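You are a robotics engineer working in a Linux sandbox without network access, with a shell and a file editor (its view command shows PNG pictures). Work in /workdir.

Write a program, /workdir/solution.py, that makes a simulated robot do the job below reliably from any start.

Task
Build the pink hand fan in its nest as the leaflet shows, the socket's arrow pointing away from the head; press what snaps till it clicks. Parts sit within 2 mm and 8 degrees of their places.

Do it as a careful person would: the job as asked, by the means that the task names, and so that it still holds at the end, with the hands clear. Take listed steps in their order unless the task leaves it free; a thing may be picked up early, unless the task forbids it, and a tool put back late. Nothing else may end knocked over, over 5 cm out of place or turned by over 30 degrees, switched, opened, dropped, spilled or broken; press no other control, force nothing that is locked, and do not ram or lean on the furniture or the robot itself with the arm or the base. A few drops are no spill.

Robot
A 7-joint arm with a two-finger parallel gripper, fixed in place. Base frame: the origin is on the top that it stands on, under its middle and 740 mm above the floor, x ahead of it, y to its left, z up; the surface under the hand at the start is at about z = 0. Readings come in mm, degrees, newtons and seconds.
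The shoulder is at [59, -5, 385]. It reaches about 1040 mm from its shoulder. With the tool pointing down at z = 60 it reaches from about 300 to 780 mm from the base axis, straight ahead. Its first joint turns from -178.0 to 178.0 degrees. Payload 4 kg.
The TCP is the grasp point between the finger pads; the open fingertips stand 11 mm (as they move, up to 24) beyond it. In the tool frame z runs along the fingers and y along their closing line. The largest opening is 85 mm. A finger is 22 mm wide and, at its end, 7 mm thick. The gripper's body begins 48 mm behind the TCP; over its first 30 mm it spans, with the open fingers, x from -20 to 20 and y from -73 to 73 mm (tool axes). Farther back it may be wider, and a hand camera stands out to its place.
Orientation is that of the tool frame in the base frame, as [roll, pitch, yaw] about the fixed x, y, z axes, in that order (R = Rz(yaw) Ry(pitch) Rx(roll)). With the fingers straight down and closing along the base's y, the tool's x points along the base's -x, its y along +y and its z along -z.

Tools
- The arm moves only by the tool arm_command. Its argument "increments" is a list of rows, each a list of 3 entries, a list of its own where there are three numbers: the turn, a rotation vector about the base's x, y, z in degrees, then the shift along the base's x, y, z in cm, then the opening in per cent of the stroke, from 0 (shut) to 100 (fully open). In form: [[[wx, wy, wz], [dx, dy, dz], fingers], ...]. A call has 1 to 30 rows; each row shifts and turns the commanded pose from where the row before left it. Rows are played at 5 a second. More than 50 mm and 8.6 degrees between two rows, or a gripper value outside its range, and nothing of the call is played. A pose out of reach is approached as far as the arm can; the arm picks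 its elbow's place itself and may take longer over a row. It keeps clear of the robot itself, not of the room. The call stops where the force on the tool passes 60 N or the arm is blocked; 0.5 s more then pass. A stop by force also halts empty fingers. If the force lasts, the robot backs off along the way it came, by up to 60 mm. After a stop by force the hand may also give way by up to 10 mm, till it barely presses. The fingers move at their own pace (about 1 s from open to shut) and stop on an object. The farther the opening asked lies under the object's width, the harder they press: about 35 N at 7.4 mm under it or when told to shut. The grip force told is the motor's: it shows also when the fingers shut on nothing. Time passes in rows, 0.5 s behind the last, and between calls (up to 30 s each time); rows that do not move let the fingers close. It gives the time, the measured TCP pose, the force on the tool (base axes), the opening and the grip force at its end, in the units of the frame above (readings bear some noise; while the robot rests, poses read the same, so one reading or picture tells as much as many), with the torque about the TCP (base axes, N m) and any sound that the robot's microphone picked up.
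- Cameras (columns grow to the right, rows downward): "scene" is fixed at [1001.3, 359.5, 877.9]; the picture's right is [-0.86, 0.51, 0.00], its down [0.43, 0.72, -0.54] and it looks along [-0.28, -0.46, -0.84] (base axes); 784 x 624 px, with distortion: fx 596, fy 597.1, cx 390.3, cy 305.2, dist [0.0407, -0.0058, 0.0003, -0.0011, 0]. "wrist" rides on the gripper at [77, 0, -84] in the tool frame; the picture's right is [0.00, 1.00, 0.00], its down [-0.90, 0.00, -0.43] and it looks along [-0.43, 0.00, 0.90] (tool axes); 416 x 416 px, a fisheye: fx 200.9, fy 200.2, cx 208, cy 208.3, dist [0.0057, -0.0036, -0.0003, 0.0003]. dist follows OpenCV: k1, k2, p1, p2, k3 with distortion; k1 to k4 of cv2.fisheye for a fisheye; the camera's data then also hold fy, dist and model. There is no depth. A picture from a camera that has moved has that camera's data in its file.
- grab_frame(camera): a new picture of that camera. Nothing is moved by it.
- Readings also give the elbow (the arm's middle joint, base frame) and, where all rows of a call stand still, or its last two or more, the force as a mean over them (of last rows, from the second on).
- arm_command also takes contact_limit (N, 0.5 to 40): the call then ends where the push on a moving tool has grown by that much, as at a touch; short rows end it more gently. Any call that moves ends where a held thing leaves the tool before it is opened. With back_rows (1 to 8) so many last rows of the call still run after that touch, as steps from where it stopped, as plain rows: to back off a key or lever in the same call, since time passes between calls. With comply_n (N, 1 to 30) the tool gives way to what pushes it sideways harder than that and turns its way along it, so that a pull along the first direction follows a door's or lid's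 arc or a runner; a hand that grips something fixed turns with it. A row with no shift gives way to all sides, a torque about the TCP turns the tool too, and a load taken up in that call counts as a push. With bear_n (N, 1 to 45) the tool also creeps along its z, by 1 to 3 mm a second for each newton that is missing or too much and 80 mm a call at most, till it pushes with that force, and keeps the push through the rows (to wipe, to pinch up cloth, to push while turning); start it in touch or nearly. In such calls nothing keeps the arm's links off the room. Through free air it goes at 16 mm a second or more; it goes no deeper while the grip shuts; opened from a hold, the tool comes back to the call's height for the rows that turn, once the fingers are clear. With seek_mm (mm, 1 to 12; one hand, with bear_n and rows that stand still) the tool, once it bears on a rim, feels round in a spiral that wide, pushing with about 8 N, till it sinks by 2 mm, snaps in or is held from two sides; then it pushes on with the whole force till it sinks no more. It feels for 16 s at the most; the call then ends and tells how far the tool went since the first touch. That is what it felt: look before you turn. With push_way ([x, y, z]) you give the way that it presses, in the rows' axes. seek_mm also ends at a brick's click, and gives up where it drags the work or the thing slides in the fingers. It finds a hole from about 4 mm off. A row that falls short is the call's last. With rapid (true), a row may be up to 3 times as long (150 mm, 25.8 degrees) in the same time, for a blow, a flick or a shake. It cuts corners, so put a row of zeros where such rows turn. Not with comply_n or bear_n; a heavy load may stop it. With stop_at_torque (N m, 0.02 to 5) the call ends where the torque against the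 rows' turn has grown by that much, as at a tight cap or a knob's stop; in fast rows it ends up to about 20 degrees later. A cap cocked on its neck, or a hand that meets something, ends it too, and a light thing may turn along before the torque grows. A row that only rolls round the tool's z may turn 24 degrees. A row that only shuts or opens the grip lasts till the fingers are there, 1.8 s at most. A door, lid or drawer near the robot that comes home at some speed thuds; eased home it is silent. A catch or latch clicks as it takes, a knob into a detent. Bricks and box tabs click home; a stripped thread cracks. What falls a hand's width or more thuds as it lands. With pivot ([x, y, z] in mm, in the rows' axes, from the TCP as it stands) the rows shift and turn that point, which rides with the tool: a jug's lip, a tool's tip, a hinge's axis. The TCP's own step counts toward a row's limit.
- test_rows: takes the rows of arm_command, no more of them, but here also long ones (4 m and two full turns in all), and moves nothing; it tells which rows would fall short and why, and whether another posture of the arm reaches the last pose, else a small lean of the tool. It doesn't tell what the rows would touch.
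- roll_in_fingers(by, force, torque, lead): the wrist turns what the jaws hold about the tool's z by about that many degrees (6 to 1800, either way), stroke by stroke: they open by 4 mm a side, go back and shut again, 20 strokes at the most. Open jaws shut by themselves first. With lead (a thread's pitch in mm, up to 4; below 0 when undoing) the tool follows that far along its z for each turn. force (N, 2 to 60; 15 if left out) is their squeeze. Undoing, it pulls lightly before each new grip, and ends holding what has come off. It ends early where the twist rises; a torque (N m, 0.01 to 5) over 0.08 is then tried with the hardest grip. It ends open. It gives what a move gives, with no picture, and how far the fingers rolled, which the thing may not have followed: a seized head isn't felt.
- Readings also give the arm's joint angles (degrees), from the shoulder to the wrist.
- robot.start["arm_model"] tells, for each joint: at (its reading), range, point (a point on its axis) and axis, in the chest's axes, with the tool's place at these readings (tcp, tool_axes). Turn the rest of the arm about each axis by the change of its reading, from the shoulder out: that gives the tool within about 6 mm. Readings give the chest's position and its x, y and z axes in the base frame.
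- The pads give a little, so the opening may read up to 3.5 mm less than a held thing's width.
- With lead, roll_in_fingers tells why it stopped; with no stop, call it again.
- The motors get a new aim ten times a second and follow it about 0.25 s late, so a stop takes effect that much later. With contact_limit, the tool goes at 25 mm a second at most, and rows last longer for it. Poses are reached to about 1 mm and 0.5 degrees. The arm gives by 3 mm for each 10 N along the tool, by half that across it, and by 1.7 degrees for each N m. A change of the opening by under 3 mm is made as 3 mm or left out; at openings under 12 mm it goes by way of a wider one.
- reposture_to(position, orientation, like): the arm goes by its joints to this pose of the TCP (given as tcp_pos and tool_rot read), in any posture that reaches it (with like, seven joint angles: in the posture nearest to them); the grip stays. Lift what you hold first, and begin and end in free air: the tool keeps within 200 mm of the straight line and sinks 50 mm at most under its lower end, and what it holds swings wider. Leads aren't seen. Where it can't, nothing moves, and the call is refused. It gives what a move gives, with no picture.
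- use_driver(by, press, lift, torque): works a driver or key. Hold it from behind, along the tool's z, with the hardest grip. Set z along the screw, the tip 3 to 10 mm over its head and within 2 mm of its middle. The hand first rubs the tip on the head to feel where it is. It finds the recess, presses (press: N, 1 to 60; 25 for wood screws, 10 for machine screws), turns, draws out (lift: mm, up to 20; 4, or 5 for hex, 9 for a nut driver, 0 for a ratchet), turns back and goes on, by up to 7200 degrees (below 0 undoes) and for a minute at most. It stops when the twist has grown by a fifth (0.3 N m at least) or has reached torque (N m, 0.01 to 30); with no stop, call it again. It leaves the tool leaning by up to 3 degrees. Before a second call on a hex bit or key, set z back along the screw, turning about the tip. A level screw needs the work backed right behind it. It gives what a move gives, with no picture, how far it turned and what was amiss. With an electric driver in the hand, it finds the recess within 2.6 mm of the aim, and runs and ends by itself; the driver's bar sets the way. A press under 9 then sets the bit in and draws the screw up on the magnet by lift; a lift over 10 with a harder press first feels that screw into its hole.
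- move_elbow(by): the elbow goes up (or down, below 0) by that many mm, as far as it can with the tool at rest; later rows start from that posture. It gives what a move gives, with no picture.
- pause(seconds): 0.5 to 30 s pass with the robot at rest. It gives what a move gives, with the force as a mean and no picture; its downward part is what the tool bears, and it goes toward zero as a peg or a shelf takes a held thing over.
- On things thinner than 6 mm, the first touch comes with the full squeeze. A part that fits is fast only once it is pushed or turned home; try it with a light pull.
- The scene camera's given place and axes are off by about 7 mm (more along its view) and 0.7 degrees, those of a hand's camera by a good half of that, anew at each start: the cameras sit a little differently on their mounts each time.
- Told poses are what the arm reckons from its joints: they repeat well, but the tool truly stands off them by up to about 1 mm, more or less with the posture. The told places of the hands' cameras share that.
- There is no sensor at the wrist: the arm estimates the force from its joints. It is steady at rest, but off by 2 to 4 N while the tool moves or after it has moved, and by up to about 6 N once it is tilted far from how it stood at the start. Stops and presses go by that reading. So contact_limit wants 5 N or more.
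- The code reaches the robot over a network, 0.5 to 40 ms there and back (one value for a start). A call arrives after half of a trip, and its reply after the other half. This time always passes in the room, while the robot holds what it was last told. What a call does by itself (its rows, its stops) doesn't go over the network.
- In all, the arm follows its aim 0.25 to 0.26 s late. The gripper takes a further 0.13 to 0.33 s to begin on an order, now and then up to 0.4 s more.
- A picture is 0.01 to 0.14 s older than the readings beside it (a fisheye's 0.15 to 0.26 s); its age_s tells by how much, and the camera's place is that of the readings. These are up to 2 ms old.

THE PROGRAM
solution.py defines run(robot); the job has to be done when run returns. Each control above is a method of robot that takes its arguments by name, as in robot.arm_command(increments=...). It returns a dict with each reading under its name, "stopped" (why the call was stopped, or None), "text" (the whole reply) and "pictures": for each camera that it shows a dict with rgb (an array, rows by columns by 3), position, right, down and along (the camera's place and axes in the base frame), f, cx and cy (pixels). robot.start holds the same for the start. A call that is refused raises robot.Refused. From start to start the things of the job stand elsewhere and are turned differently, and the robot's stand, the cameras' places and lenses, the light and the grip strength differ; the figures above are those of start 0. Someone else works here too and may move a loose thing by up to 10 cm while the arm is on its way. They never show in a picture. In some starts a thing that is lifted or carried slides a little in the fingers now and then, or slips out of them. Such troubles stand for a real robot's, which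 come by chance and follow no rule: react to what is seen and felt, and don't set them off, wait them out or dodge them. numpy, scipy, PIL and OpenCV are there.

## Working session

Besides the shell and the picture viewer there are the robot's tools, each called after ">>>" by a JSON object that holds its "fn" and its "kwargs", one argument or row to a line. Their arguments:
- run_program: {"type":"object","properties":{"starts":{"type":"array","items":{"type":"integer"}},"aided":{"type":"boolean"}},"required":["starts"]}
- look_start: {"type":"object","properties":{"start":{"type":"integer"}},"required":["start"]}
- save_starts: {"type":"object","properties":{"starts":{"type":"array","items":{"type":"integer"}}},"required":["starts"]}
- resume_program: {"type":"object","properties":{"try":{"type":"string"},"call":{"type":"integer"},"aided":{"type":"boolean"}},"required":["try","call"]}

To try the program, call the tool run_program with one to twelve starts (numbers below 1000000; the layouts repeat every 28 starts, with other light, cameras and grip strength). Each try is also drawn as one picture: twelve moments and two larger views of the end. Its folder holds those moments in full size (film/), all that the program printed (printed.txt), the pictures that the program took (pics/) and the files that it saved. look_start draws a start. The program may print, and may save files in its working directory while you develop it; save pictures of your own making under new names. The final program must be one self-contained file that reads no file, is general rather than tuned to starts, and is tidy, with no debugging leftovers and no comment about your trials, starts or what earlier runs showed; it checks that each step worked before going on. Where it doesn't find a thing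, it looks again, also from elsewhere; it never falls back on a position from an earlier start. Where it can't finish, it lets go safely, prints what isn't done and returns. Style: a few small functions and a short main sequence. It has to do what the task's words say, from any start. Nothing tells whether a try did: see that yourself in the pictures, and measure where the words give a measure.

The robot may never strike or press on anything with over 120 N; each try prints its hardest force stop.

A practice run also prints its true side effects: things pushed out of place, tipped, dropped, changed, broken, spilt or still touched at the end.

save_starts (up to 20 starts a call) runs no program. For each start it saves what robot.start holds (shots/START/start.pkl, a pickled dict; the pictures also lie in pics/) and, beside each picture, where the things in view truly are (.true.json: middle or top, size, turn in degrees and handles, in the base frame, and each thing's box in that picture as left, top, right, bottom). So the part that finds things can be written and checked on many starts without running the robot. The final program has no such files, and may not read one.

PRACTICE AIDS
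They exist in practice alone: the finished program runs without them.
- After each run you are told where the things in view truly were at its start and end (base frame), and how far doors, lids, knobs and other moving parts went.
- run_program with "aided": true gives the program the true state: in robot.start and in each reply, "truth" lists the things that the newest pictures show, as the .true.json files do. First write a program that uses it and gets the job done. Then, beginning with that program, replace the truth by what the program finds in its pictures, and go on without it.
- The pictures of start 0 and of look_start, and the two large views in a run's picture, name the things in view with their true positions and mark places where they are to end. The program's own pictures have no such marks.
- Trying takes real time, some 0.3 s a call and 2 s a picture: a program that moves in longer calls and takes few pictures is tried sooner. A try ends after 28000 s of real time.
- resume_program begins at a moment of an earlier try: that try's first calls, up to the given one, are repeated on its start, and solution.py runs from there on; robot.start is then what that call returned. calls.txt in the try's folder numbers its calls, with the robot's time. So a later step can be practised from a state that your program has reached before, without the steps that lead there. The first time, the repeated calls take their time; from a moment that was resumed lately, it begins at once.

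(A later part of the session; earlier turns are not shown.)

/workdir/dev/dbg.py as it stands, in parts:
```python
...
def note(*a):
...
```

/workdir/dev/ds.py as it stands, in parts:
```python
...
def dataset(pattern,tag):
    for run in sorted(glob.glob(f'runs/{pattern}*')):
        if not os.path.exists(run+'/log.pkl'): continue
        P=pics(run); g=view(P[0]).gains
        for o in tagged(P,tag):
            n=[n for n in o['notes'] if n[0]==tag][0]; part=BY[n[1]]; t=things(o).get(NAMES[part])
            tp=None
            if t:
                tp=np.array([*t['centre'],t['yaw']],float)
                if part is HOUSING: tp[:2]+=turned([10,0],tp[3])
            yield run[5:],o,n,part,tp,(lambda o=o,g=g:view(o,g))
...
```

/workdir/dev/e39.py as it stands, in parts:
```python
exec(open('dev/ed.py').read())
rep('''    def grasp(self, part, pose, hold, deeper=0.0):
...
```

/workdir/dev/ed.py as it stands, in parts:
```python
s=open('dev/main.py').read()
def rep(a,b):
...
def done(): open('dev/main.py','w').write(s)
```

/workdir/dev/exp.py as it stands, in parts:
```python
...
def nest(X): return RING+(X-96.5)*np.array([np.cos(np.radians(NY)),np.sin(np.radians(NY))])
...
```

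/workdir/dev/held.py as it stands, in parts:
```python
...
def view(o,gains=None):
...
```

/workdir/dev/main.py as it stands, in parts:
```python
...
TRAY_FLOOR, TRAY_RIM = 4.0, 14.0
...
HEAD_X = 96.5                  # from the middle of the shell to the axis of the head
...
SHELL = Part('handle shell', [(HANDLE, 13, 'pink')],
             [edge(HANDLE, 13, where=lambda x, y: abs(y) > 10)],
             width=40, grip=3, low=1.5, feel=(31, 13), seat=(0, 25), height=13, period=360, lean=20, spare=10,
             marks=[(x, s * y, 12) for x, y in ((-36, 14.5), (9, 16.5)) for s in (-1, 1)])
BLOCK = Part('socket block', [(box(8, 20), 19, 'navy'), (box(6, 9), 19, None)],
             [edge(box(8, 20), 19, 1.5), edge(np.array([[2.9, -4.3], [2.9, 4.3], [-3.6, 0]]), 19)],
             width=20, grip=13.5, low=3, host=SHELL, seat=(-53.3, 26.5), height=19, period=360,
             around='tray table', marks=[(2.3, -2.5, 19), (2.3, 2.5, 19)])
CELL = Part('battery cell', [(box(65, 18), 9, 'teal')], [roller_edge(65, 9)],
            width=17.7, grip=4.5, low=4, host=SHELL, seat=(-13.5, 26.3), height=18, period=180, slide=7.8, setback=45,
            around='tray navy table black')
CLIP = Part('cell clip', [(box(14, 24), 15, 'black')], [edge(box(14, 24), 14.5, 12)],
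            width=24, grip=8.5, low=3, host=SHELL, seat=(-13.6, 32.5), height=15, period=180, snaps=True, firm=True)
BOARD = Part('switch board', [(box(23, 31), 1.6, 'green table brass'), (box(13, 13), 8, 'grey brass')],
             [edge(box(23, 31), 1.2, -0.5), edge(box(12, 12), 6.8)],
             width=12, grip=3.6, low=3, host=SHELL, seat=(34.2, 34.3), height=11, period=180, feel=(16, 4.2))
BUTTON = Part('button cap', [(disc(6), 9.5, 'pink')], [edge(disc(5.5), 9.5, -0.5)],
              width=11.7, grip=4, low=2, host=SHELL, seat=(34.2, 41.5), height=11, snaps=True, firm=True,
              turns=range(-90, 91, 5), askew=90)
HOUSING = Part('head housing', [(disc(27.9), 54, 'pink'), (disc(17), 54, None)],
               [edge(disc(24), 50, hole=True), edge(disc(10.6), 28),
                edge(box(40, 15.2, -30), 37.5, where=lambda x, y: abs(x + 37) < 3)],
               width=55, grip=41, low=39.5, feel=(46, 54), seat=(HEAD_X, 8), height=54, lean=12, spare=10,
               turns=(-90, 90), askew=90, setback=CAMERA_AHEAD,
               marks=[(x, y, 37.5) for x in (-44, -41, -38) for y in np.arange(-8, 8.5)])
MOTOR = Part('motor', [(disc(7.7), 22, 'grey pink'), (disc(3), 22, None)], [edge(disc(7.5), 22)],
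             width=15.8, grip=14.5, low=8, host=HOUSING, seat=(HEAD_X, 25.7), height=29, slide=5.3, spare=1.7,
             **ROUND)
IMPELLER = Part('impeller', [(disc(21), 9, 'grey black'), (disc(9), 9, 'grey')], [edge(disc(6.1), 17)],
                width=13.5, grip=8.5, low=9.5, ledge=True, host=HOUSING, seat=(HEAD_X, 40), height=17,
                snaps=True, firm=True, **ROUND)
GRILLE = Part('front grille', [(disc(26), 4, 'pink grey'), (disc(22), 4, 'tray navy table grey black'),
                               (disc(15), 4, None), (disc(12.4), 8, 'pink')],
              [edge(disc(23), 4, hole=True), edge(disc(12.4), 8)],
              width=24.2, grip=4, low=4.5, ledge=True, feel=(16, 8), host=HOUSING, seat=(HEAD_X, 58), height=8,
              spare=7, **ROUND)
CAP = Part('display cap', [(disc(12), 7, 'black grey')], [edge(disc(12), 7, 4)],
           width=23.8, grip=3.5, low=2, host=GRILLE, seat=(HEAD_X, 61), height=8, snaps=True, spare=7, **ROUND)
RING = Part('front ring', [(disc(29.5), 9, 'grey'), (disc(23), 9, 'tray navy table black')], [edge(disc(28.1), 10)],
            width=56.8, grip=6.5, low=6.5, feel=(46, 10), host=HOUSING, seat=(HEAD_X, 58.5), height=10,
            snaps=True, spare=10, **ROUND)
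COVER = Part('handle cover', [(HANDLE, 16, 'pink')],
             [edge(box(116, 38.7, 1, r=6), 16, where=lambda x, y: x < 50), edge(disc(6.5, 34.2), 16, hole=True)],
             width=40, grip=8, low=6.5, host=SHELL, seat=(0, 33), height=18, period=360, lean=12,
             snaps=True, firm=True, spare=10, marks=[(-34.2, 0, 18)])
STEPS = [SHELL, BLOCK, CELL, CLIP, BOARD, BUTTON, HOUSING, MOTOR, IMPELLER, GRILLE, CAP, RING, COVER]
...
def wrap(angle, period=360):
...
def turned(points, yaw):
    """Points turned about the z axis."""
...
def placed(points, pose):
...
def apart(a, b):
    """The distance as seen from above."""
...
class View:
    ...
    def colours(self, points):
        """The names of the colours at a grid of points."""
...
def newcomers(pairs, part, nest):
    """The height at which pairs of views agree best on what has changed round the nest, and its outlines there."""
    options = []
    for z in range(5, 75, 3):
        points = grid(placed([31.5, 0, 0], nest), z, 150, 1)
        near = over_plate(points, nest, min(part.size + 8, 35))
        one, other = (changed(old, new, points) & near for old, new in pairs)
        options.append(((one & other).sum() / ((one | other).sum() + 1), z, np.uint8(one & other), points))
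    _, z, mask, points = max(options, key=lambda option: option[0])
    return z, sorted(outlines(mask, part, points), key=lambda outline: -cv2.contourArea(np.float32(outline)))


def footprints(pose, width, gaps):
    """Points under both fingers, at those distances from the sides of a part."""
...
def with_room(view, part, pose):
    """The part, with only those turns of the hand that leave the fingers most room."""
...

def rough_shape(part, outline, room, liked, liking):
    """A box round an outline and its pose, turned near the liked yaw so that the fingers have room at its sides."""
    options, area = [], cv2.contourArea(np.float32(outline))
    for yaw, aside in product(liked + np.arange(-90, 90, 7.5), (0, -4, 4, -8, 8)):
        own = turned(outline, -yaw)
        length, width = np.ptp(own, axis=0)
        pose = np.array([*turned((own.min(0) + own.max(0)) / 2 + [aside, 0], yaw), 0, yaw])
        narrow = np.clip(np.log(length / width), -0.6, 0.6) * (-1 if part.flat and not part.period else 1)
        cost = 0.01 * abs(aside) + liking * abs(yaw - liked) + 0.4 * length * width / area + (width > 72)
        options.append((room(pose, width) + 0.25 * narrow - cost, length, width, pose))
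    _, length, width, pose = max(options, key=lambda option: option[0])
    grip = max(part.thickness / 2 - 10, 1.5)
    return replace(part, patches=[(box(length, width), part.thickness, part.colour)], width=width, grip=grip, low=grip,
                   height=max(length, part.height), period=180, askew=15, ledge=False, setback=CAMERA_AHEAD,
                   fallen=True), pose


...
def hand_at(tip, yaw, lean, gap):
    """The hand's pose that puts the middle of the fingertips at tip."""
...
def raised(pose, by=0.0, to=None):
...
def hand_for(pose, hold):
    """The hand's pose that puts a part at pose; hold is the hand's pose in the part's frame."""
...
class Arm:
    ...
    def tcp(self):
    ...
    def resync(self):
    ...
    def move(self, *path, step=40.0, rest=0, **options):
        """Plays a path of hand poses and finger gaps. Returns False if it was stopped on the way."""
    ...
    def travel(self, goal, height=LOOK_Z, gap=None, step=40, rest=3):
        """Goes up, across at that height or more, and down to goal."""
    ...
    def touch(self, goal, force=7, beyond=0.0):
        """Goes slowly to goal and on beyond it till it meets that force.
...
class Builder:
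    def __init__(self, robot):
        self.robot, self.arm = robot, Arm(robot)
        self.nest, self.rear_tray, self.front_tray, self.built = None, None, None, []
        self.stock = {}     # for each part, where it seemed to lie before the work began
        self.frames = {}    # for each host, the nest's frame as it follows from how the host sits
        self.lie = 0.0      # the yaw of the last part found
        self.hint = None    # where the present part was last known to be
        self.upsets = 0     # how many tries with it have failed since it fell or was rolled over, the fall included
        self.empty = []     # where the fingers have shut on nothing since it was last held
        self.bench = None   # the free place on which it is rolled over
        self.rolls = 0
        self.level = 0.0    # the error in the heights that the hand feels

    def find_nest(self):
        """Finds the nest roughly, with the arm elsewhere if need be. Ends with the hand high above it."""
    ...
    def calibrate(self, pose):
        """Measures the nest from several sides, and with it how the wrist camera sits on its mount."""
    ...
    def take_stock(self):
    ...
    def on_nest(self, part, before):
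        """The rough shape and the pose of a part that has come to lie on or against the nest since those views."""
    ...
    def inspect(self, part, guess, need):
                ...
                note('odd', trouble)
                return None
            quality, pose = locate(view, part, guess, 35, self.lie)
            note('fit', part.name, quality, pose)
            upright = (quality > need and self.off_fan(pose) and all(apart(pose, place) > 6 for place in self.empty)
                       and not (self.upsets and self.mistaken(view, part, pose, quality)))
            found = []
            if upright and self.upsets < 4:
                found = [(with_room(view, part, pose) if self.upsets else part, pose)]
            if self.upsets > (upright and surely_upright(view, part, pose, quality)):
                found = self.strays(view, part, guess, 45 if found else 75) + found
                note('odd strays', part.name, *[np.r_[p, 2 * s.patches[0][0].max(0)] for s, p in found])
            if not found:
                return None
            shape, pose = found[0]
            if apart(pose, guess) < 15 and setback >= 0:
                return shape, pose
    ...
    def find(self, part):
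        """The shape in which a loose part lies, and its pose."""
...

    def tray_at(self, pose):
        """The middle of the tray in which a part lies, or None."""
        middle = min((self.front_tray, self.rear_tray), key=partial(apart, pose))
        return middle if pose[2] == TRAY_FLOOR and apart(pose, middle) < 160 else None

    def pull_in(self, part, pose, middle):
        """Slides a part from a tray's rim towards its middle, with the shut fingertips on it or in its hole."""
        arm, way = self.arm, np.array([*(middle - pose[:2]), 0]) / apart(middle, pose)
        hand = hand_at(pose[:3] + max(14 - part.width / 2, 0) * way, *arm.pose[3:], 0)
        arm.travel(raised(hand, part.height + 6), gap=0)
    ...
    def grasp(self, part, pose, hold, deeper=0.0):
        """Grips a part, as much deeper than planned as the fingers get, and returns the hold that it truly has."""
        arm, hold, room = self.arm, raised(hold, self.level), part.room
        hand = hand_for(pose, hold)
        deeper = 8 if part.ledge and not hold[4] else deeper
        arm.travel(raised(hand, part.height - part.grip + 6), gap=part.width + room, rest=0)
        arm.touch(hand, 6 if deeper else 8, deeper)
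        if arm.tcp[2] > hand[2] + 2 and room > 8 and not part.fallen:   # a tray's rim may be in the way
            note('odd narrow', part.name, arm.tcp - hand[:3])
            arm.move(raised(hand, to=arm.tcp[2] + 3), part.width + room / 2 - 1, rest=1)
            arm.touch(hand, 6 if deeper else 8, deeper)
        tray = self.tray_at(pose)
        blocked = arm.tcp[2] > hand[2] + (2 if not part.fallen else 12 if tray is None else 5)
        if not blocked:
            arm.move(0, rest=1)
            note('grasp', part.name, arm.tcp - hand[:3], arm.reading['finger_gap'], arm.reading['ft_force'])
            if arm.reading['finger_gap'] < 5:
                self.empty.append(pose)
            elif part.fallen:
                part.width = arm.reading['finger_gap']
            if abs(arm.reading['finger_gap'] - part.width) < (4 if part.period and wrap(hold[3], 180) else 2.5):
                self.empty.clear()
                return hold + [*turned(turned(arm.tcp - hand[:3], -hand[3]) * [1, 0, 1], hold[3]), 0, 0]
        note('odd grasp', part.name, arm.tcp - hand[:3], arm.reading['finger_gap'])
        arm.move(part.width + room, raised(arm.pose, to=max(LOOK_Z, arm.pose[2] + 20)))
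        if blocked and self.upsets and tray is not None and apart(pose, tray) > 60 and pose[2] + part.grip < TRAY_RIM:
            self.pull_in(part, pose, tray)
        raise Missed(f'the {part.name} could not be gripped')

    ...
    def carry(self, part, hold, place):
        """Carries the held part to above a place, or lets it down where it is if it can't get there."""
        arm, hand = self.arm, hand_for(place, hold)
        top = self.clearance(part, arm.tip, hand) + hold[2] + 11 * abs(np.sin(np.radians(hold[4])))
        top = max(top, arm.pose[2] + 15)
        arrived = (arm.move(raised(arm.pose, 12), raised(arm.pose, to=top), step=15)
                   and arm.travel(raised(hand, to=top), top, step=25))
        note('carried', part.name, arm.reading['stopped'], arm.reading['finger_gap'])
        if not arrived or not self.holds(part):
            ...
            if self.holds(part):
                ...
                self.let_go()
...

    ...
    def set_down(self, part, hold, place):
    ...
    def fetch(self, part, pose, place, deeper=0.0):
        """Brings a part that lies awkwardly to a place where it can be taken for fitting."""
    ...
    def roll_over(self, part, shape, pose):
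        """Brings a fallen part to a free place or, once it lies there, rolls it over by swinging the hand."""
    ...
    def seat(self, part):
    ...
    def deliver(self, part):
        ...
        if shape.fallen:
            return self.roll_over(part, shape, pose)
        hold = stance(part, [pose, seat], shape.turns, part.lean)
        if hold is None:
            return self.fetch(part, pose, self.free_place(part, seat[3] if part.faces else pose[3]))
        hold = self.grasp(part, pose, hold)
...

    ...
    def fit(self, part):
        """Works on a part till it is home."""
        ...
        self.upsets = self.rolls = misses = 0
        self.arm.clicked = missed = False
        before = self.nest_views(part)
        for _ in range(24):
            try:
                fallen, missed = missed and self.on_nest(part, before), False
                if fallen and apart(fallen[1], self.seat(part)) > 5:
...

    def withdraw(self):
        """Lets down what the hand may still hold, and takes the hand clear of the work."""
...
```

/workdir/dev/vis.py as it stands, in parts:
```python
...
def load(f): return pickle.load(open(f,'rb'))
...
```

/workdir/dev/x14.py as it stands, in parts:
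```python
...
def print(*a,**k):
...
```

View /workdir/v/a.png

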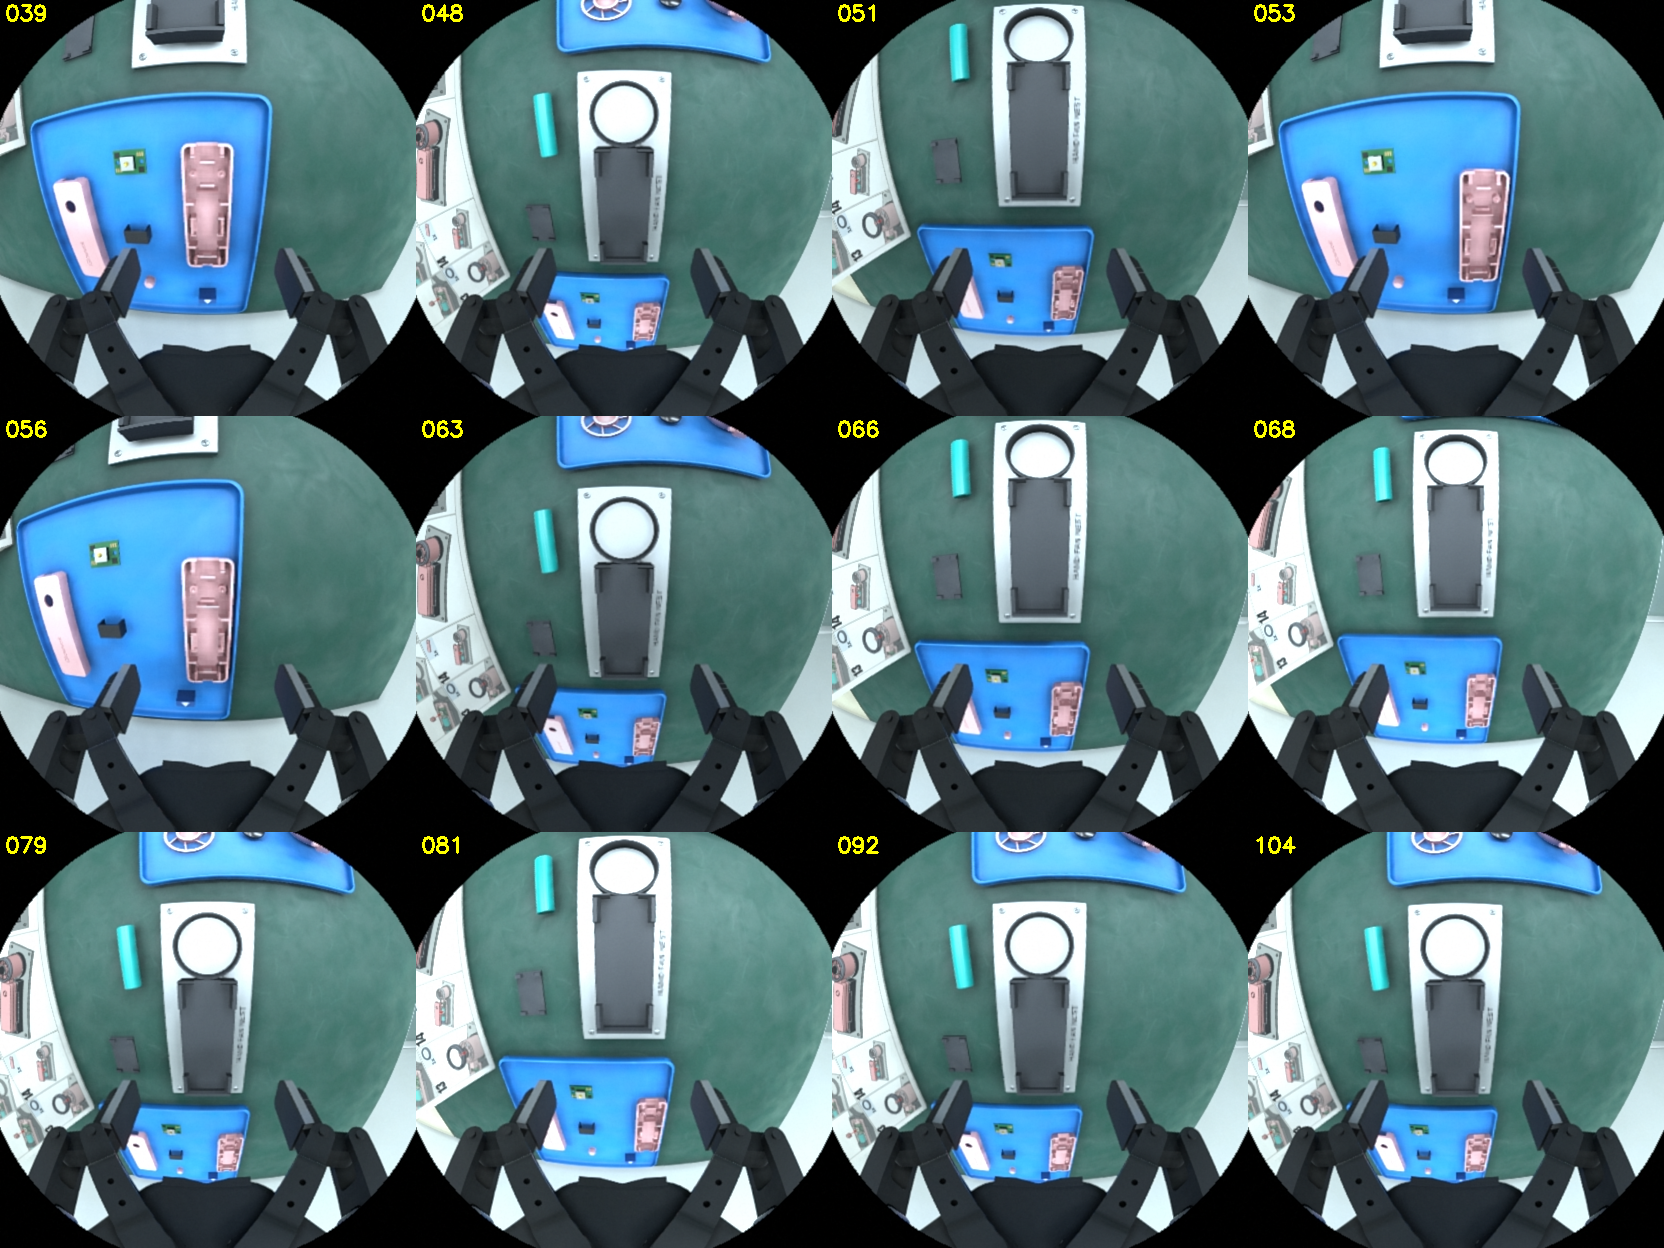

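```bash
cd /workdir && cat dev/ed.py; cat > dev/e40.py <<'E'
exec(open('dev/ed.py').read())
rep('''def rough_shape(''','''def off_rim(view, part, pose):
    """The part, with only those turns of the hand that keep the fingers within the rim of its tray."""
    def within(turn):
        return np.sum(view.colours(footprints(pose + [0, 0, 0, turn], part.width, [14])[None]) == 'table') < 2

    sunk = pose[2] == TRAY_FLOOR and pose[2] + part.grip < TRAY_RIM
    return replace(part, turns=list(filter(within, part.turns))) if sunk else part


def rough_shape(''')
rep('''found = [(with_room(view, part, pose) if self.upsets else part, pose)]''',
    '''found = [(off_rim(view, with_room(view, part, pose) if self.upsets else part, pose), pose)]''')
rep('''    def tray_at(self, pose):
        """The middle of the tray in which a part lies, or None."""
        middle = min((self.front_tray, self.rear_tray), key=partial(apart, pose))
        return middle if pose[2] == TRAY_FLOOR and apart(pose, middle) < 160 else None

    def pull_in(self, part, pose, middle):
        """Slides a part from a tray's rim towards its middle, with the shut fingertips on it or in its hole."""
        arm, way = self.arm, np.array([*(middle - pose[:2]), 0]) / apart(middle, pose)
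''','''    def nearest_tray(self, pose):
        return min((self.front_tray, self.rear_tray), key=partial(apart, pose))

    def pull_in(self, part, pose):
        """Slides a part from a tray's rim towards its middle, with the shut fingertips on it or in its hole."""
        arm, middle = self.arm, self.nearest_tray(pose)
        way = np.array([*(middle - pose[:2]), 0]) / apart(middle, pose)
''')
rep('''        tray = self.tray_at(pose)
        blocked = arm.tcp[2] > hand[2] + (2 if not part.fallen else 12 if tray is None else 5)
''','''        at_rim = pose[2] == TRAY_FLOOR and 60 < apart(pose, self.nearest_tray(pose)) < 160
        blocked = arm.tcp[2] > hand[2] + (2 if not part.fallen else 5 if at_rim else 12)
''')
rep('''        if blocked and self.upsets and tray is not None and apart(pose, tray) > 60 and pose[2] + part.grip < TRAY_RIM:
            self.pull_in(part, pose, tray)
''','''        if blocked and self.upsets and at_rim and pose[2] + part.grip < TRAY_RIM:
            self.pull_in(part, pose)
''')
rep('''            return self.roll_over(part, shape, pose)
        hold = stance''','''            return self.roll_over(part, shape, pose)
        if not shape.turns:
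            return self.pull_in(part, pose)
        hold = stance''')
rep('''        self.rolls = 0
''','''        self.rolls = 0
        self.lifted = False
''')
rep('''        arm, hand = self.arm, hand_for(place, hold)
        top =''','''        arm, hand, self.lifted = self.arm, hand_for(place, hold), True
        top =''')
rep('''        self.arm.clicked = missed = False
''','''        self.arm.clicked = self.lifted = missed = False
''')
rep('''fallen, missed = missed and self.on_nest(part, before), False''','''fallen, missed = missed and self.lifted and self.on_nest(part, before), False''')
rep('''    _, z, mask, points = max(options, key=lambda option: option[0])
''','''    _, z, mask, points = max(options, key=lambda option: option[0])
    mask[np.any([view.colours(points) == 'tray' for view in pairs[0]], 0)] = 0
''')
done()
E
python3 dev/e40.py && cat > dev/t32.py <<'E'
exec(open('dev/ds.py').read())
import collections
cnt=collections.Counter(); tot=collections.Counter()
for pat in sys.argv[1:]:
  for run,o,n,part,tp,mk in dataset(pat,'fit'):
    q,pose=n[2],n[3]
    if q<0.47: continue
    v=mk(); s=off_rim(v,part,np.array(pose,float)); tot[part.name]+=1
    if len(s.turns)<len(part.turns):
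        cnt[part.name]+=1; print(run,part.name,round(q,2),len(s.turns),'/',len(part.turns),0 in s.turns,np.round(pose))
print(cnt,tot)
E
python3 dev/t32.py 07[0-6] 2>&1 | tail -70
```

```text
s=open('dev/main.py').read()
def rep(a,b):
    global s
    assert s.count(a)>=1,a
    s=s.replace(a,b)
def between(a,b,new):
    global s
    i=s.index(a); j=s.index(b,i); s=s[:i]+new+s[j:]
import atexit
def done(): open('dev/main.py','w').write(s)
Traceback (most recent call last):
  File "/workdir/dev/t32.py", line 5, in <module>
    for run,o,n,part,tp,mk in dataset(pat,'fit'):
                              ~~~~~~~^^^^^^^^^^^
  File "<string>", line 6, in dataset
IndexError: list index out of range
```

```bash
cd /workdir && cat dev/held.py | head -40 | cut -c1-220; ls -d runs/07*/ | tr '\n' ' '
```

```text
exec(open('dev/off.py').read())
from PIL import Image
def pics(run):
    """(call no, notes after it, picture, reading, truth) for each wrist picture"""
    L=load(f'{run}/log.pkl'); out=[]; last=None; mount=np.zeros(6)
    files=sorted(glob.glob(f'{run}/pics/*_wrist.png')); files=[f for f in files if not f.endswith('000_wrist.png')]; k=0
    for l in L:
        if l[0]=='note':
            if l[2][0]=='calibrated': mount=l[2][2]
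            if out and out[-1]['n']==l[1]: out[-1]['notes'].append(l[2])
        elif l[0]=='grab_frame':
            if l[2]['camera']!='wrist': continue
            f=files[k]; k+=1; j=json.load(open(f[:-4]+'.json'))
            out.append(dict(n=l[1],notes=[],file=f,cam=j,reading=last,truth=l[3].get('truth')))
        else: last=l[3]
    for o in out: o['mount']=mount
    return out
def view(o,gains=None):
    p=dict(o['cam']); p['rgb']=np.array(Image.open(o['file']).convert('RGB')); p['position']=np.array(p['position'])
    return View(p,o['reading'],o['mount'],gains)
def tagged(P,tag): return [o for o in P if any(n[0]==tag for n in o['notes'])]
if __name__=='__main__':
    P=pics(sys.argv[1]); print(P[0]['cam'].keys(),len(P))
    ims=[]
    for o in tagged(P,'held'):
        im=np.array(Image.open(o['file']).convert('RGB'))[150:370,108:308]
        ims.append(label(cv2.resize(im,None,fx=1.7,fy=1.7,interpolation=cv2.INTER_CUBIC),o['notes'][0][1]))
    save('v/a.png',mgrid(ims,5))
runs/070_start167/ runs/071_start159/ runs/071_start166/ runs/071_start167/ runs/071_start170/ runs/071_start171/ runs/071_start172/ runs/071_start173/ runs/071_start174/ runs/071_start175/ runs/071_start176/ runs/071_start177/ runs/071_start178/ runs/072_start179/ runs/072_start180/ runs/072_start181/ runs/072_start182/ runs/072_start183/ runs/072_start184/ runs/072_start185/ runs/072_start186/ runs/072_start187/ runs/072_start188/ runs/072_start189/ runs/072_start190/ runs/073_start154/ runs/073_start172/ runs/073_start177/ runs/073_start184/ runs/073_start185/ runs/074_start184/ runs/074_start191/ runs/074_start192/ runs/074_start193/ runs/074_start194/ runs/074_start195/ runs/074_start196/ runs/074_start197/ runs/074_start198/ runs/074_start199/ runs/074_start200/ runs/074_start201/ runs/075_start197/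 runs/076_start184/ runs/076_start191/ runs/076_start202/ runs/076_start203/ runs/076_start204/ runs/076_start205/ runs/076_start206/ runs/076_start207/ runs/076_start208/ runs/076_start209/ runs/076_start210/ runs/076_start211/ runs/077_start212/ runs/077_start213/ runs/077_start214/ runs/077_start215/ runs/077_start216/ runs/077_start217/ runs/077_start218/ runs/077_start219/ runs/077_start220/ runs/077_start221/ runs/077_start222/ runs/077_start223/ runs/078_start212/ 
```

```bash
cd /workdir && python3 dev/t32.py 071 072 074 076 2>&1 | tail -70
```

```text
Traceback (most recent call last):
  File "/workdir/dev/t32.py", line 5, in <module>
    for run,o,n,part,tp,mk in dataset(pat,'fit'):
                              ~~~~~~~^^^^^^^^^^^
  File "<string>", line 6, in dataset
IndexError: list index out of range
```

```bash
cd /workdir && sed -i 's/P=pics(run); g=view(P\[0\]).gains/P=pics(run)\n        if not P: continue\n        g=view(P[0]).gains/' dev/ds.py && python3 dev/t32.py 071 072 074 076 2>&1 | tail -70
```

```text
Counter() Counter({'front grille': 84, 'motor': 79, 'socket block': 74, 'button cap': 58, 'impeller': 54, 'battery cell': 48, 'cell clip': 48, 'head housing': 48, 'handle shell': 47, 'front ring': 47, 'switch board': 46, 'handle cover': 46, 'display cap': 45})
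```

```bash
cd /workdir && cat dev/main.py dev/dbg.py > solution.py && cat >> solution.py <<'E'

def _run(robot):
    b=Builder(robot); b.arm.home=np.array([665,-13,0,90.])
    b.calibrate(b.arm.home.copy()); b.take_stock()
    try:
        for part in STEPS[:2]: b.fit(part)
        print('done')
    except Failed as t: print('failed',t)
    b.withdraw()
E
```

```text
(no output)
```

>>> {"fn": "resume_program", "kwargs": {
  "try": "077_start212",
  "call": 37,
  "aided": true
}}

```text
start 212: the program ran to its end; ended at 210 s after 66 calls; force stops 0; side effects: none; picture: runs/079_start212/film.png
truly, at the start (base frame, mm): ribbed handle shell middle [680.0, -223.0, 11.0], turned 90.0 degrees; charging socket block middle [680.0, -333.0, 14.0], turned 90.0 degrees; fan battery cell middle [585.0, 76.0, 9.0], turned 94.0 degrees; switch board middle [612.0, -178.0, 10.0], turned 90.0 degrees; head housing middle [775.0, 234.0, 31.0], turned 94.0 degrees; small motor middle [784.0, 329.0, 19.0], turned 94.0 degrees; front grille middle [646.0, 213.0, 8.0], turned 94.0 degrees; cell clip middle [612.0, -248.0, 11.0], turned 90.0 degrees; button cap middle [612.0, -318.0, 10.0], turned 90.0 degrees; loose impeller middle [720.0, 312.0, 12.0], turned 94.0 degrees; display cap middle [711.0, 219.0, 8.0], turned 94.0 degrees; front ring middle [637.0, 303.0, 9.0], turned 94.0 degrees; handle cover middle [547.0, -248.0, 13.0], turned 90.0 degrees; boxed wrist strap middle [334.0, 346.0, 14.0], turned 90.0 degrees; boxed wrist strap middle [336.0, 397.0, 14.0], turned 89.0 degrees; boxed wrist strap middle [336.0, 449.0, 14.0], turned 88.0 degrees
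truly, at the end (base frame, mm): ribbed handle shell middle [666.0, -13.0, 32.0], turned 90.0 degrees; charging socket block middle [666.0, -67.0, 37.0], turned 90.0 degrees; fan battery cell middle [585.0, 76.0, 9.0], turned 94.0 degrees; switch board middle [612.0, -178.0, 10.0], turned 90.0 degrees; head housing middle [775.0, 234.0, 31.0], turned 94.0 degrees; small motor middle [784.0, 329.0, 19.0], turned 94.0 degrees; front grille middle [646.0, 213.0, 8.0], turned 94.0 degrees; cell clip middle [612.0, -248.0, 11.0], turned 90.0 degrees; button cap middle [612.0, -318.0, 10.0], turned 90.0 degrees; loose impeller middle [720.0, 312.0, 12.0], turned 94.0 degrees; display cap middle [711.0, 219.0, 8.0], turned 94.0 degrees; front ring middle [637.0, 303.0, 9.0], turned 94.0 degrees; handle cover middle [547.0, -248.0, 13.0], turned 90.0 degrees; handle parts tray middle [615.0, -248.0, 7.0], turned 90.0 degrees; hand fan leaflet middle [371.0, 60.0, 133.0], turned 93.0 degrees; head parts tray middle [708.0, 262.0, 7.0], turned 94.0 degrees
done
```

```bash
cd /workdir && grep -v candidate runs/079_start212/log.txt | cut -c1-160
```

```text
  10 calibrated [664.6 -13.18 0.00 89.87] [-0.21 -0.22 0.25 0.82 -3.36 3.07] 0.99
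  12 tray [-240.9 50.07]
  14 tray [277.5 -43.00]
  26 fit handle shell 0.92 [703.5 -245.4 4.00 89.89]
  29 odd pulled handle shell [-34.38 -4.09 7.10]
  32 fit handle shell 0.94 [668.1 -249.2 4.00 89.26]
  35 grasp handle shell [0.11 0.43 -0.63] 40.00 [1.70 2.90 0.40]
  36 ends handle shell 1.00 0.00
  38 carried handle shell None 40.00
  39 touch handle shell [0.36 -0.89 -0.20]
  44 pressed handle shell 0.82
  47 check handle shell [0.14 -0.66 0.00 -0.04] 1.00
  53 fit socket block 0.87 [680.1 -332.8 4.00 89.82]
  56 grasp socket block [0.38 -0.22 -0.11] 20.00 [2.20 0.80 3.10]
  58 carried socket block None 20.00
  59 touch socket block [-0.24 -0.28 0.10]
  64 pressed socket block 0.08
cpu 23
```

```bash
cd /workdir && python3 - <<'E'
import json,glob
f=sorted(glob.glob('shots/*/pics/*scene.true.json'))[0]
t=json.load(open(f)); t=t['things'] if isinstance(t,dict) else t
for x in t:
    if 'tray' in x['name']: print(x)
E
cat dev/x14.py | head -60
```

```text
{'name': 'handle parts tray', 'centre': [624.0, -346.0, 7.0], 'size': [250.0, 230.0, 14.0], 'yaw': 93.0, 'tilt': 0, 'foot_top_z': [0.0, 14.0], 'box': [296, 146, 458, 274]}

_carry=Builder.carry; _DONE=set(); _RNG=[]
_NAMES={SHELL:'ribbed handle shell',BLOCK:'charging socket block',CELL:'fan battery cell',CLIP:'cell clip',BOARD:'switch board',BUTTON:'button cap',HOUSING:'head housing',MOTOR:'small motor',IMPELLER:'loose impeller',GRILLE:'front grille',CAP:'display cap',RING:'front ring',COVER:'handle cover'}
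def _truth(b,name):
    for l in b.robot.log[::-1]:
        if l[0]!='note':
            t=l[3].get('truth') or []; t=t['things'] if isinstance(t,dict) else t
            for x in t:
                if x['name']==name: return np.r_[np.round(turned(np.array(x['centre'])-b.nest[:3],-b.nest[3])),x['tilt']]
def carry(b,part,hold,place):
    """lets go of each listed part once, moving, on the last stretch before its seat"""
    if not _RNG: _RNG.append(np.random.default_rng(int(abs(b.robot.start['tcp_pos'][0])*10)+_SEED))
    rng=_RNG[0]; arm=b.arm
    if part in _PARTS and part not in _DONE and apart(place,b.seat(part))<1 and rng.random()<_SHARE:
        _DONE.add(part)
        hand=hand_for(place,hold); top=max(b.clearance(part,arm.tip,hand)+hold[2],arm.pose[2]+15)
        arm.move(raised(arm.pose,12),raised(arm.pose,to=top),step=15)
        u=(hand-arm.pose)[:2]; u/=np.linalg.norm(u); d=rng.uniform(*_RANGE)
        p=raised(hand,to=top); p[:2]-=u*(d+28); q=p.copy(); q[:2]+=u*50
        arm.move(within_reach(p),step=25); arm.move(part.width+8,within_reach(q),step=12,rest=6); arm.gap=0
        note('odd dropped',part.name,d)
        b.hint=np.array([*arm.tip,arm.pose[3]-hold[3]])
        raise Lost('x')
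    return _carry(b,part,hold,place)
Builder.carry=carry
_on=Builder.on_nest
def on_nest(b,part,before):
    r=_on(b,part,before); note('odd truth',part.name,_truth(b,_NAMES[part])); return r
Builder.on_nest=on_nest
_print=print
def print(*a,**k):
    if not str(a[0]).startswith('Trying'): _print(*[str(x)[:50] for x in a],**k)
    else: note('odd miss',a[0][17:])
```

```bash
cd /workdir && cat > dev/x15.py <<'E'

_NAMES={SHELL:'ribbed handle shell',BLOCK:'charging socket block',CELL:'fan battery cell',CLIP:'cell clip',BOARD:'switch board',BUTTON:'button cap',HOUSING:'head housing',MOTOR:'small motor',IMPELLER:'loose impeller',GRILLE:'front grille',CAP:'display cap',RING:'front ring',COVER:'handle cover'}
def _truth(b,name):
    for l in b.robot.log[::-1]:
        if l[0]!='note':
            t=l[3].get('truth') or []; t=t['things'] if isinstance(t,dict) else t
            for x in t:
                if x['name']==name: return np.array([*x['centre'],x['yaw']],float)
class _Got(Exception): pass
_ARMED=[False]
_carry=Builder.carry
def carry(b,part,hold,place):
    if _ARMED[0] and apart(place,b.seat(part))<1:
        raise _Got(hold)
    return _carry(b,part,hold,place)
Builder.carry=carry
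_print=print
def print(*a,**k):
    if not str(a[0]).startswith('Trying'): _print(*[str(x)[:50] for x in a],**k)
    else: note('odd miss',a[0][17:])
def _run(robot):
    b=Builder(robot); arm=b.arm; b.calibrate(b.find_nest()); b.take_stock()
    rng=np.random.default_rng(int(abs(robot.start['tcp_pos'][0])*10))
    b.nest_views=lambda part:None; b.on_nest=lambda *a:None
    for part,x,y in ((COVER,0,'+'),(SHELL,25,'-'),(CLIP,90,'+'),(BUTTON,'-','+'),(BOARD,92,'+'),(GRILLE,-45,'+'),(RING,'+','+'),(CAP,'-','-'),(IMPELLER,'+',-15)):
      try:
        name=('handle' if part.seat[0]!=HEAD_X else 'head')+' parts tray'
        b.hint=None; b.upsets=0; b.lie=b.nest[3]
        shape,home=b.find(part); T=_truth(b,name); T[2]=TRAY_FLOOR
        half=part.patches[0][0].max(0); g=rng.uniform(5,16,2)
        loc=np.array([v if not isinstance(v,str) else (1 if v=='+' else -1)*(lim-h-gg) for v,lim,h,gg in zip((x,y),(125,115),half,g)]+[0])
        inner=loc-[isinstance(v,str)*np.sign(l)*22 for v,l in zip((x,y,0),loc)]
        p0=np.array([*placed(inner,T),T[3]+wrap(home[3]-T[3],180)]); p1=placed(loc,T)
        if apart(p0,home)>22: b.fetch(part,home,p0)
        else: p0=home
        hand=hand_at(p0[:3],p0[3],0,0); arm.travel(raised(hand,part.height+6),gap=0); arm.touch(raised(hand,2),5)
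        way=np.r_[(p1-p0[:3])[:2],0,0,0]
        if arm.tcp[2]>hand[2]+4: arm.move(arm.pose+way,step=4,bear_n=5,push_way=[0,0,-1]); arm.resync()
        else: arm.move(arm.pose+way*(1+11/np.linalg.norm(way)),step=4,contact_limit=6)
        arm.move(raised(arm.pose,60),step=15)
        t=_truth(b,_NAMES[part]); T1=_truth(b,name); l=turned(t[:2]-T1[:2],-T1[3])
        note('odd STAGED',part.name,np.array([125,115])-abs(l)-half,wrap(t[3]-T1[3]))
        b.stock[part]=[t]; _ARMED[0]=True; n0=robot.n
        try: b.fit(part)
        except _Got as e:
            _ARMED[0]=False; T2=_truth(b,name); note('odd GOT',part.name,robot.n-n0,'calls; tray moved',T2-T1)
            b.set_down(part,e.args[0],home)
        b.stock[part]=[home]
      except Failed as t: note('odd FAILED',part.name,t); b.withdraw()
      _ARMED[0]=False
    b.withdraw()
E
cat dev/main.py dev/dbg.py dev/x15.py > solution.py && python3 -c "import solution"
```

```text
(no output)
```

>>> {"fn": "run_program", "kwargs": {
  "starts": [0,2,5,7],
  "aided": true
}}

```text
start 0: the program ran to its end; ended at 412 s after 218 calls; force stops 0; side effects: none; picture: runs/080_start0/film.png
truly, at the start (base frame, mm): ribbed handle shell middle [688.0, -318.0, 11.0], turned 93.0 degrees; charging socket block middle [693.0, -428.0, 14.0], turned 93.0 degrees; fan battery cell middle [514.0, -111.0, 9.0], turned 78.0 degrees; switch board middle [618.0, -277.0, 10.0], turned 93.0 degrees; head housing middle [778.0, 170.0, 31.0], turned 94.0 degrees; small motor middle [787.0, 266.0, 19.0], turned 94.0 degrees; front grille middle [649.0, 149.0, 8.0], turned 94.0 degrees; cell clip middle [621.0, -347.0, 11.0], turned 93.0 degrees; button cap middle [624.0, -416.0, 10.0], turned 93.0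 degrees; loose impeller middle [723.0, 248.0, 12.0], turned 94.0 degrees; display cap middle [714.0, 156.0, 8.0], turned 94.0 degrees; front ring middle [640.0, 239.0, 9.0], turned 94.0 degrees; handle cover middle [556.0, -349.0, 13.0], turned 93.0 degrees; hand fan leaflet middle [341.0, -136.0, 133.0], turned 89.0 degrees; handle parts tray middle [624.0, -346.0, 7.0], turned 93.0 degrees
truly, at the end (base frame, mm): ribbed handle shell middle [686.0, -319.0, 11.0], turned 92.0 degrees; charging socket block middle [692.0, -429.0, 14.0], turned 93.0 degrees; fan battery cell middle [514.0, -111.0, 9.0], turned 78.0 degrees; switch board middle [617.0, -277.0, 10.0], turned 92.0 degrees; head housing middle [777.0, 178.0, 31.0], turned 92.0 degrees; small motor middle [785.0, 271.0, 19.0], turned 91.0 degrees; front grille middle [643.0, 162.0, 8.0], turned 91.0 degrees; cell clip middle [620.0, -347.0, 11.0], turned 91.0 degrees; button cap middle [623.0, -417.0, 10.0], turned 93.0 degrees; loose impeller middle [719.0, 258.0, 12.0], turned 90.0 degrees; display cap middle [708.0, 165.0, 8.0], turned 92.0 degrees; front ring middle [640.0, 239.0, 9.0], turned 64.0 degrees; handle cover middle [555.0, -350.0, 13.0], turned 92.0 degrees; head parts tray middle [706.0, 208.0, 7.0], turned 91.0 degrees; boxed wrist strap middle [334.0, 246.0, 14.0], turned 90.0 degrees; boxed wrist strap middle [336.0, 297.0, 14.0], turned 89.0 degrees

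start 2: the program ran to its end; ended at 433 s after 224 calls; force stops 0; side effects: none; picture: runs/080_start2/film.png
truly, at the start (base frame, mm): ribbed handle shell middle [700.0, -273.0, 11.0], turned 89.0 degrees; charging socket block middle [697.0, -383.0, 14.0], turned 89.0 degrees; fan battery cell middle [459.0, -76.0, 9.0], turned 76.0 degrees; switch board middle [633.0, -226.0, 10.0], turned 89.0 degrees; head housing middle [695.0, 241.0, 31.0], turned 102.0 degrees; small motor middle [691.0, 336.0, 19.0], turned 102.0 degrees; front grille middle [570.0, 202.0, 8.0], turned 102.0 degrees; cell clip middle [631.0, -296.0, 11.0], turned 89.0 degrees; button cap middle [630.0, -366.0, 10.0], turned 89.0 degrees; loose impeller middle [630.0, 311.0, 12.0], turned 102.0 degrees; display cap middle [634.0, 217.0, 8.0], turned 102.0 degrees; front ring middle [549.0, 290.0, 9.0], turned 102.0 degrees; handle cover middle [566.0, -294.0, 13.0], turned 89.0 degrees; hand fan leaflet middle [304.0, -78.0, 133.0], turned 85.0 degrees
truly, at the end (base frame, mm): ribbed handle shell middle [699.0, -273.0, 11.0], turned 89.0 degrees; charging socket block middle [697.0, -383.0, 14.0], turned 89.0 degrees; fan battery cell middle [459.0, -76.0, 9.0], turned 76.0 degrees; switch board middle [632.0, -225.0, 10.0], turned 88.0 degrees; head housing middle [690.0, 247.0, 31.0], turned 99.0 degrees; small motor middle [686.0, 342.0, 19.0], turned 100.0 degrees; front grille middle [561.0, 213.0, 8.0], turned 100.0 degrees; cell clip middle [630.0, -296.0, 11.0], turned 89.0 degrees; button cap middle [628.0, -366.0, 10.0], turned 88.0 degrees; loose impeller middle [624.0, 319.0, 12.0], turned 99.0 degrees; display cap middle [626.0, 226.0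, 8.0], turned 100.0 degrees; front ring middle [549.0, 290.0, 9.0], turned 71.0 degrees; handle cover middle [565.0, -294.0, 13.0], turned 89.0 degrees; head parts tray middle [618.0, 268.0, 7.0], turned 100.0 degrees; boxed wrist strap middle [286.0, 347.0, 14.0], turned 89.0 degrees; boxed wrist strap middle [284.0, 296.0, 14.0], turned 90.0 degrees

start 5: the program ran to its end; ended at 382 s after 204 calls; force stops 0; side effects: none; picture: runs/080_start5/film.png
truly, at the start (base frame, mm): ribbed handle shell middle [683.0, -316.0, 11.0], turned 89.0 degrees; charging socket block middle [682.0, -426.0, 14.0], turned 89.0 degrees; fan battery cell middle [505.0, -94.0, 9.0], turned 87.0 degrees; switch board middle [615.0, -271.0, 10.0], turned 89.0 degrees; head housing middle [672.0, 157.0, 31.0], turned 89.0 degrees; small motor middle [688.0, 252.0, 19.0], turned 89.0 degrees; front grille middle [541.0, 147.0, 8.0], turned 89.0 degrees; cell clip middle [614.0, -341.0, 11.0], turned 89.0 degrees; button cap middle [614.0, -411.0, 10.0], turned 89.0 degrees; loose impeller middle [623.0, 240.0, 12.0], turned 89.0 degrees; display cap middle [606.0, 148.0, 8.0], turned 89.0 degrees; front ring middle [540.0, 237.0, 9.0], turned 89.0 degrees; handle cover middle [549.0, -340.0, 13.0], turned 89.0 degrees; head parts tray middle [607.0, 191.0, 7.0], turned 89.0 degrees; boxed wrist strap middle [336.0, 297.0, 14.0], turned 89.0 degrees; boxed wrist strap middle [334.0, 246.0, 14.0], turned 90.0 degrees
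truly, at the end (base frame, mm): ribbed handle shell middle [683.0, -316.0, 11.0], turned 89.0 degrees; charging socket block middle [682.0, -426.0, 14.0], turned 89.0 degrees; fan battery cell middle [505.0, -94.0, 9.0], turned 87.0 degrees; switch board middle [615.0, -270.0, 10.0], turned 89.0 degrees; head housing middle [674.0, 162.0, 31.0], turned 88.0 degrees; small motor middle [689.0, 255.0, 19.0], turned 87.0 degrees; front grille middle [540.0, 155.0, 8.0], turned 88.0 degrees; cell clip middle [615.0, -340.0, 11.0], turned 91.0 degrees; button cap middle [614.0, -411.0, 10.0], turned 90.0 degrees; loose impeller middle [624.0, 245.0, 12.0], turned 87.0 degrees; display cap middle [605.0, 154.0, 8.0], turned 87.0 degrees; front ring middle [541.0, 237.0, 9.0], turned 64.0 degrees; handle cover middle [550.0, -340.0, 13.0], turned 90.0 degrees; head parts tray middle [607.0, 197.0, 7.0], turned 87.0 degrees; boxed wrist strap middle [334.0, 246.0, 14.0], turned 90.0 degrees; boxed wrist strap middle [336.0, 297.0, 14.0], turned 89.0 degrees

start 7: the program ran to its end; ended at 419 s after 218 calls; force stops 0; side effects: none; picture: runs/080_start7/film.png
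truly, at the start (base frame, mm): ribbed handle shell middle [684.0, -225.0, 11.0], turned 87.0 degrees; charging socket block middle [678.0, -335.0, 14.0], turned 87.0 degrees; fan battery cell middle [530.0, 88.0, 9.0], turned 58.0 degrees; switch board middle [618.0, -177.0, 10.0], turned 87.0 degrees; head housing middle [651.0, 249.0, 31.0], turned 85.0 degrees; small motor middle [675.0, 342.0, 19.0], turned 85.0 degrees; front grille middle [520.0, 249.0, 8.0], turned 85.0 degrees; cell clip middle [615.0, -247.0, 11.0], turned 87.0 degrees; button cap middle [611.0, -316.0, 10.0], turned 87.0 degrees; loose impeller middle [609.0, 335.0, 12.0], turned 85.0 degrees; display cap middle [585.0, 244.0, 8.0], turned 85.0 degrees; front ring middle [526.0, 338.0, 9.0], turned 85.0 degrees; handle cover middle [550.0, -243.0, 13.0], turned 87.0 degrees; hand fan leaflet middle [355.0, -91.0, 133.0], turned 96.0 degrees; handle parts tray middle [618.0, -247.0, 7.0], turned 87.0 degrees
truly, at the end (base frame, mm): ribbed handle shell middle [684.0, -226.0, 11.0], turned 87.0 degrees; charging socket block middle [678.0, -335.0, 14.0], turned 87.0 degrees; fan battery cell middle [530.0, 88.0, 9.0], turned 58.0 degrees; switch board middle [617.0, -177.0, 10.0], turned 87.0 degrees; head housing middle [651.0, 256.0, 31.0], turned 83.0 degrees; small motor middle [673.0, 346.0, 19.0], turned 83.0 degrees; front grille middle [516.0, 258.0, 8.0], turned 84.0 degrees; cell clip middle [613.0, -246.0, 11.0], turned 86.0 degrees; button cap middle [610.0, -318.0, 10.0], turned 89.0 degrees; loose impeller middle [605.0, 342.0, 12.0], turned 85.0 degrees; display cap middle [581.0, 252.0, 8.0], turned 83.0 degrees; front ring middle [525.0, 339.0, 9.0], turned 64.0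 degrees; handle cover middle [549.0, -243.0, 13.0], turned 87.0 degrees; head parts tray middle [586.0, 294.0, 7.0], turned 83.0 degrees; boxed wrist strap middle [334.0, 346.0, 14.0], turned 90.0 degrees; boxed wrist strap middle [336.0, 397.0, 14.0], turned 89.0 degrees
```

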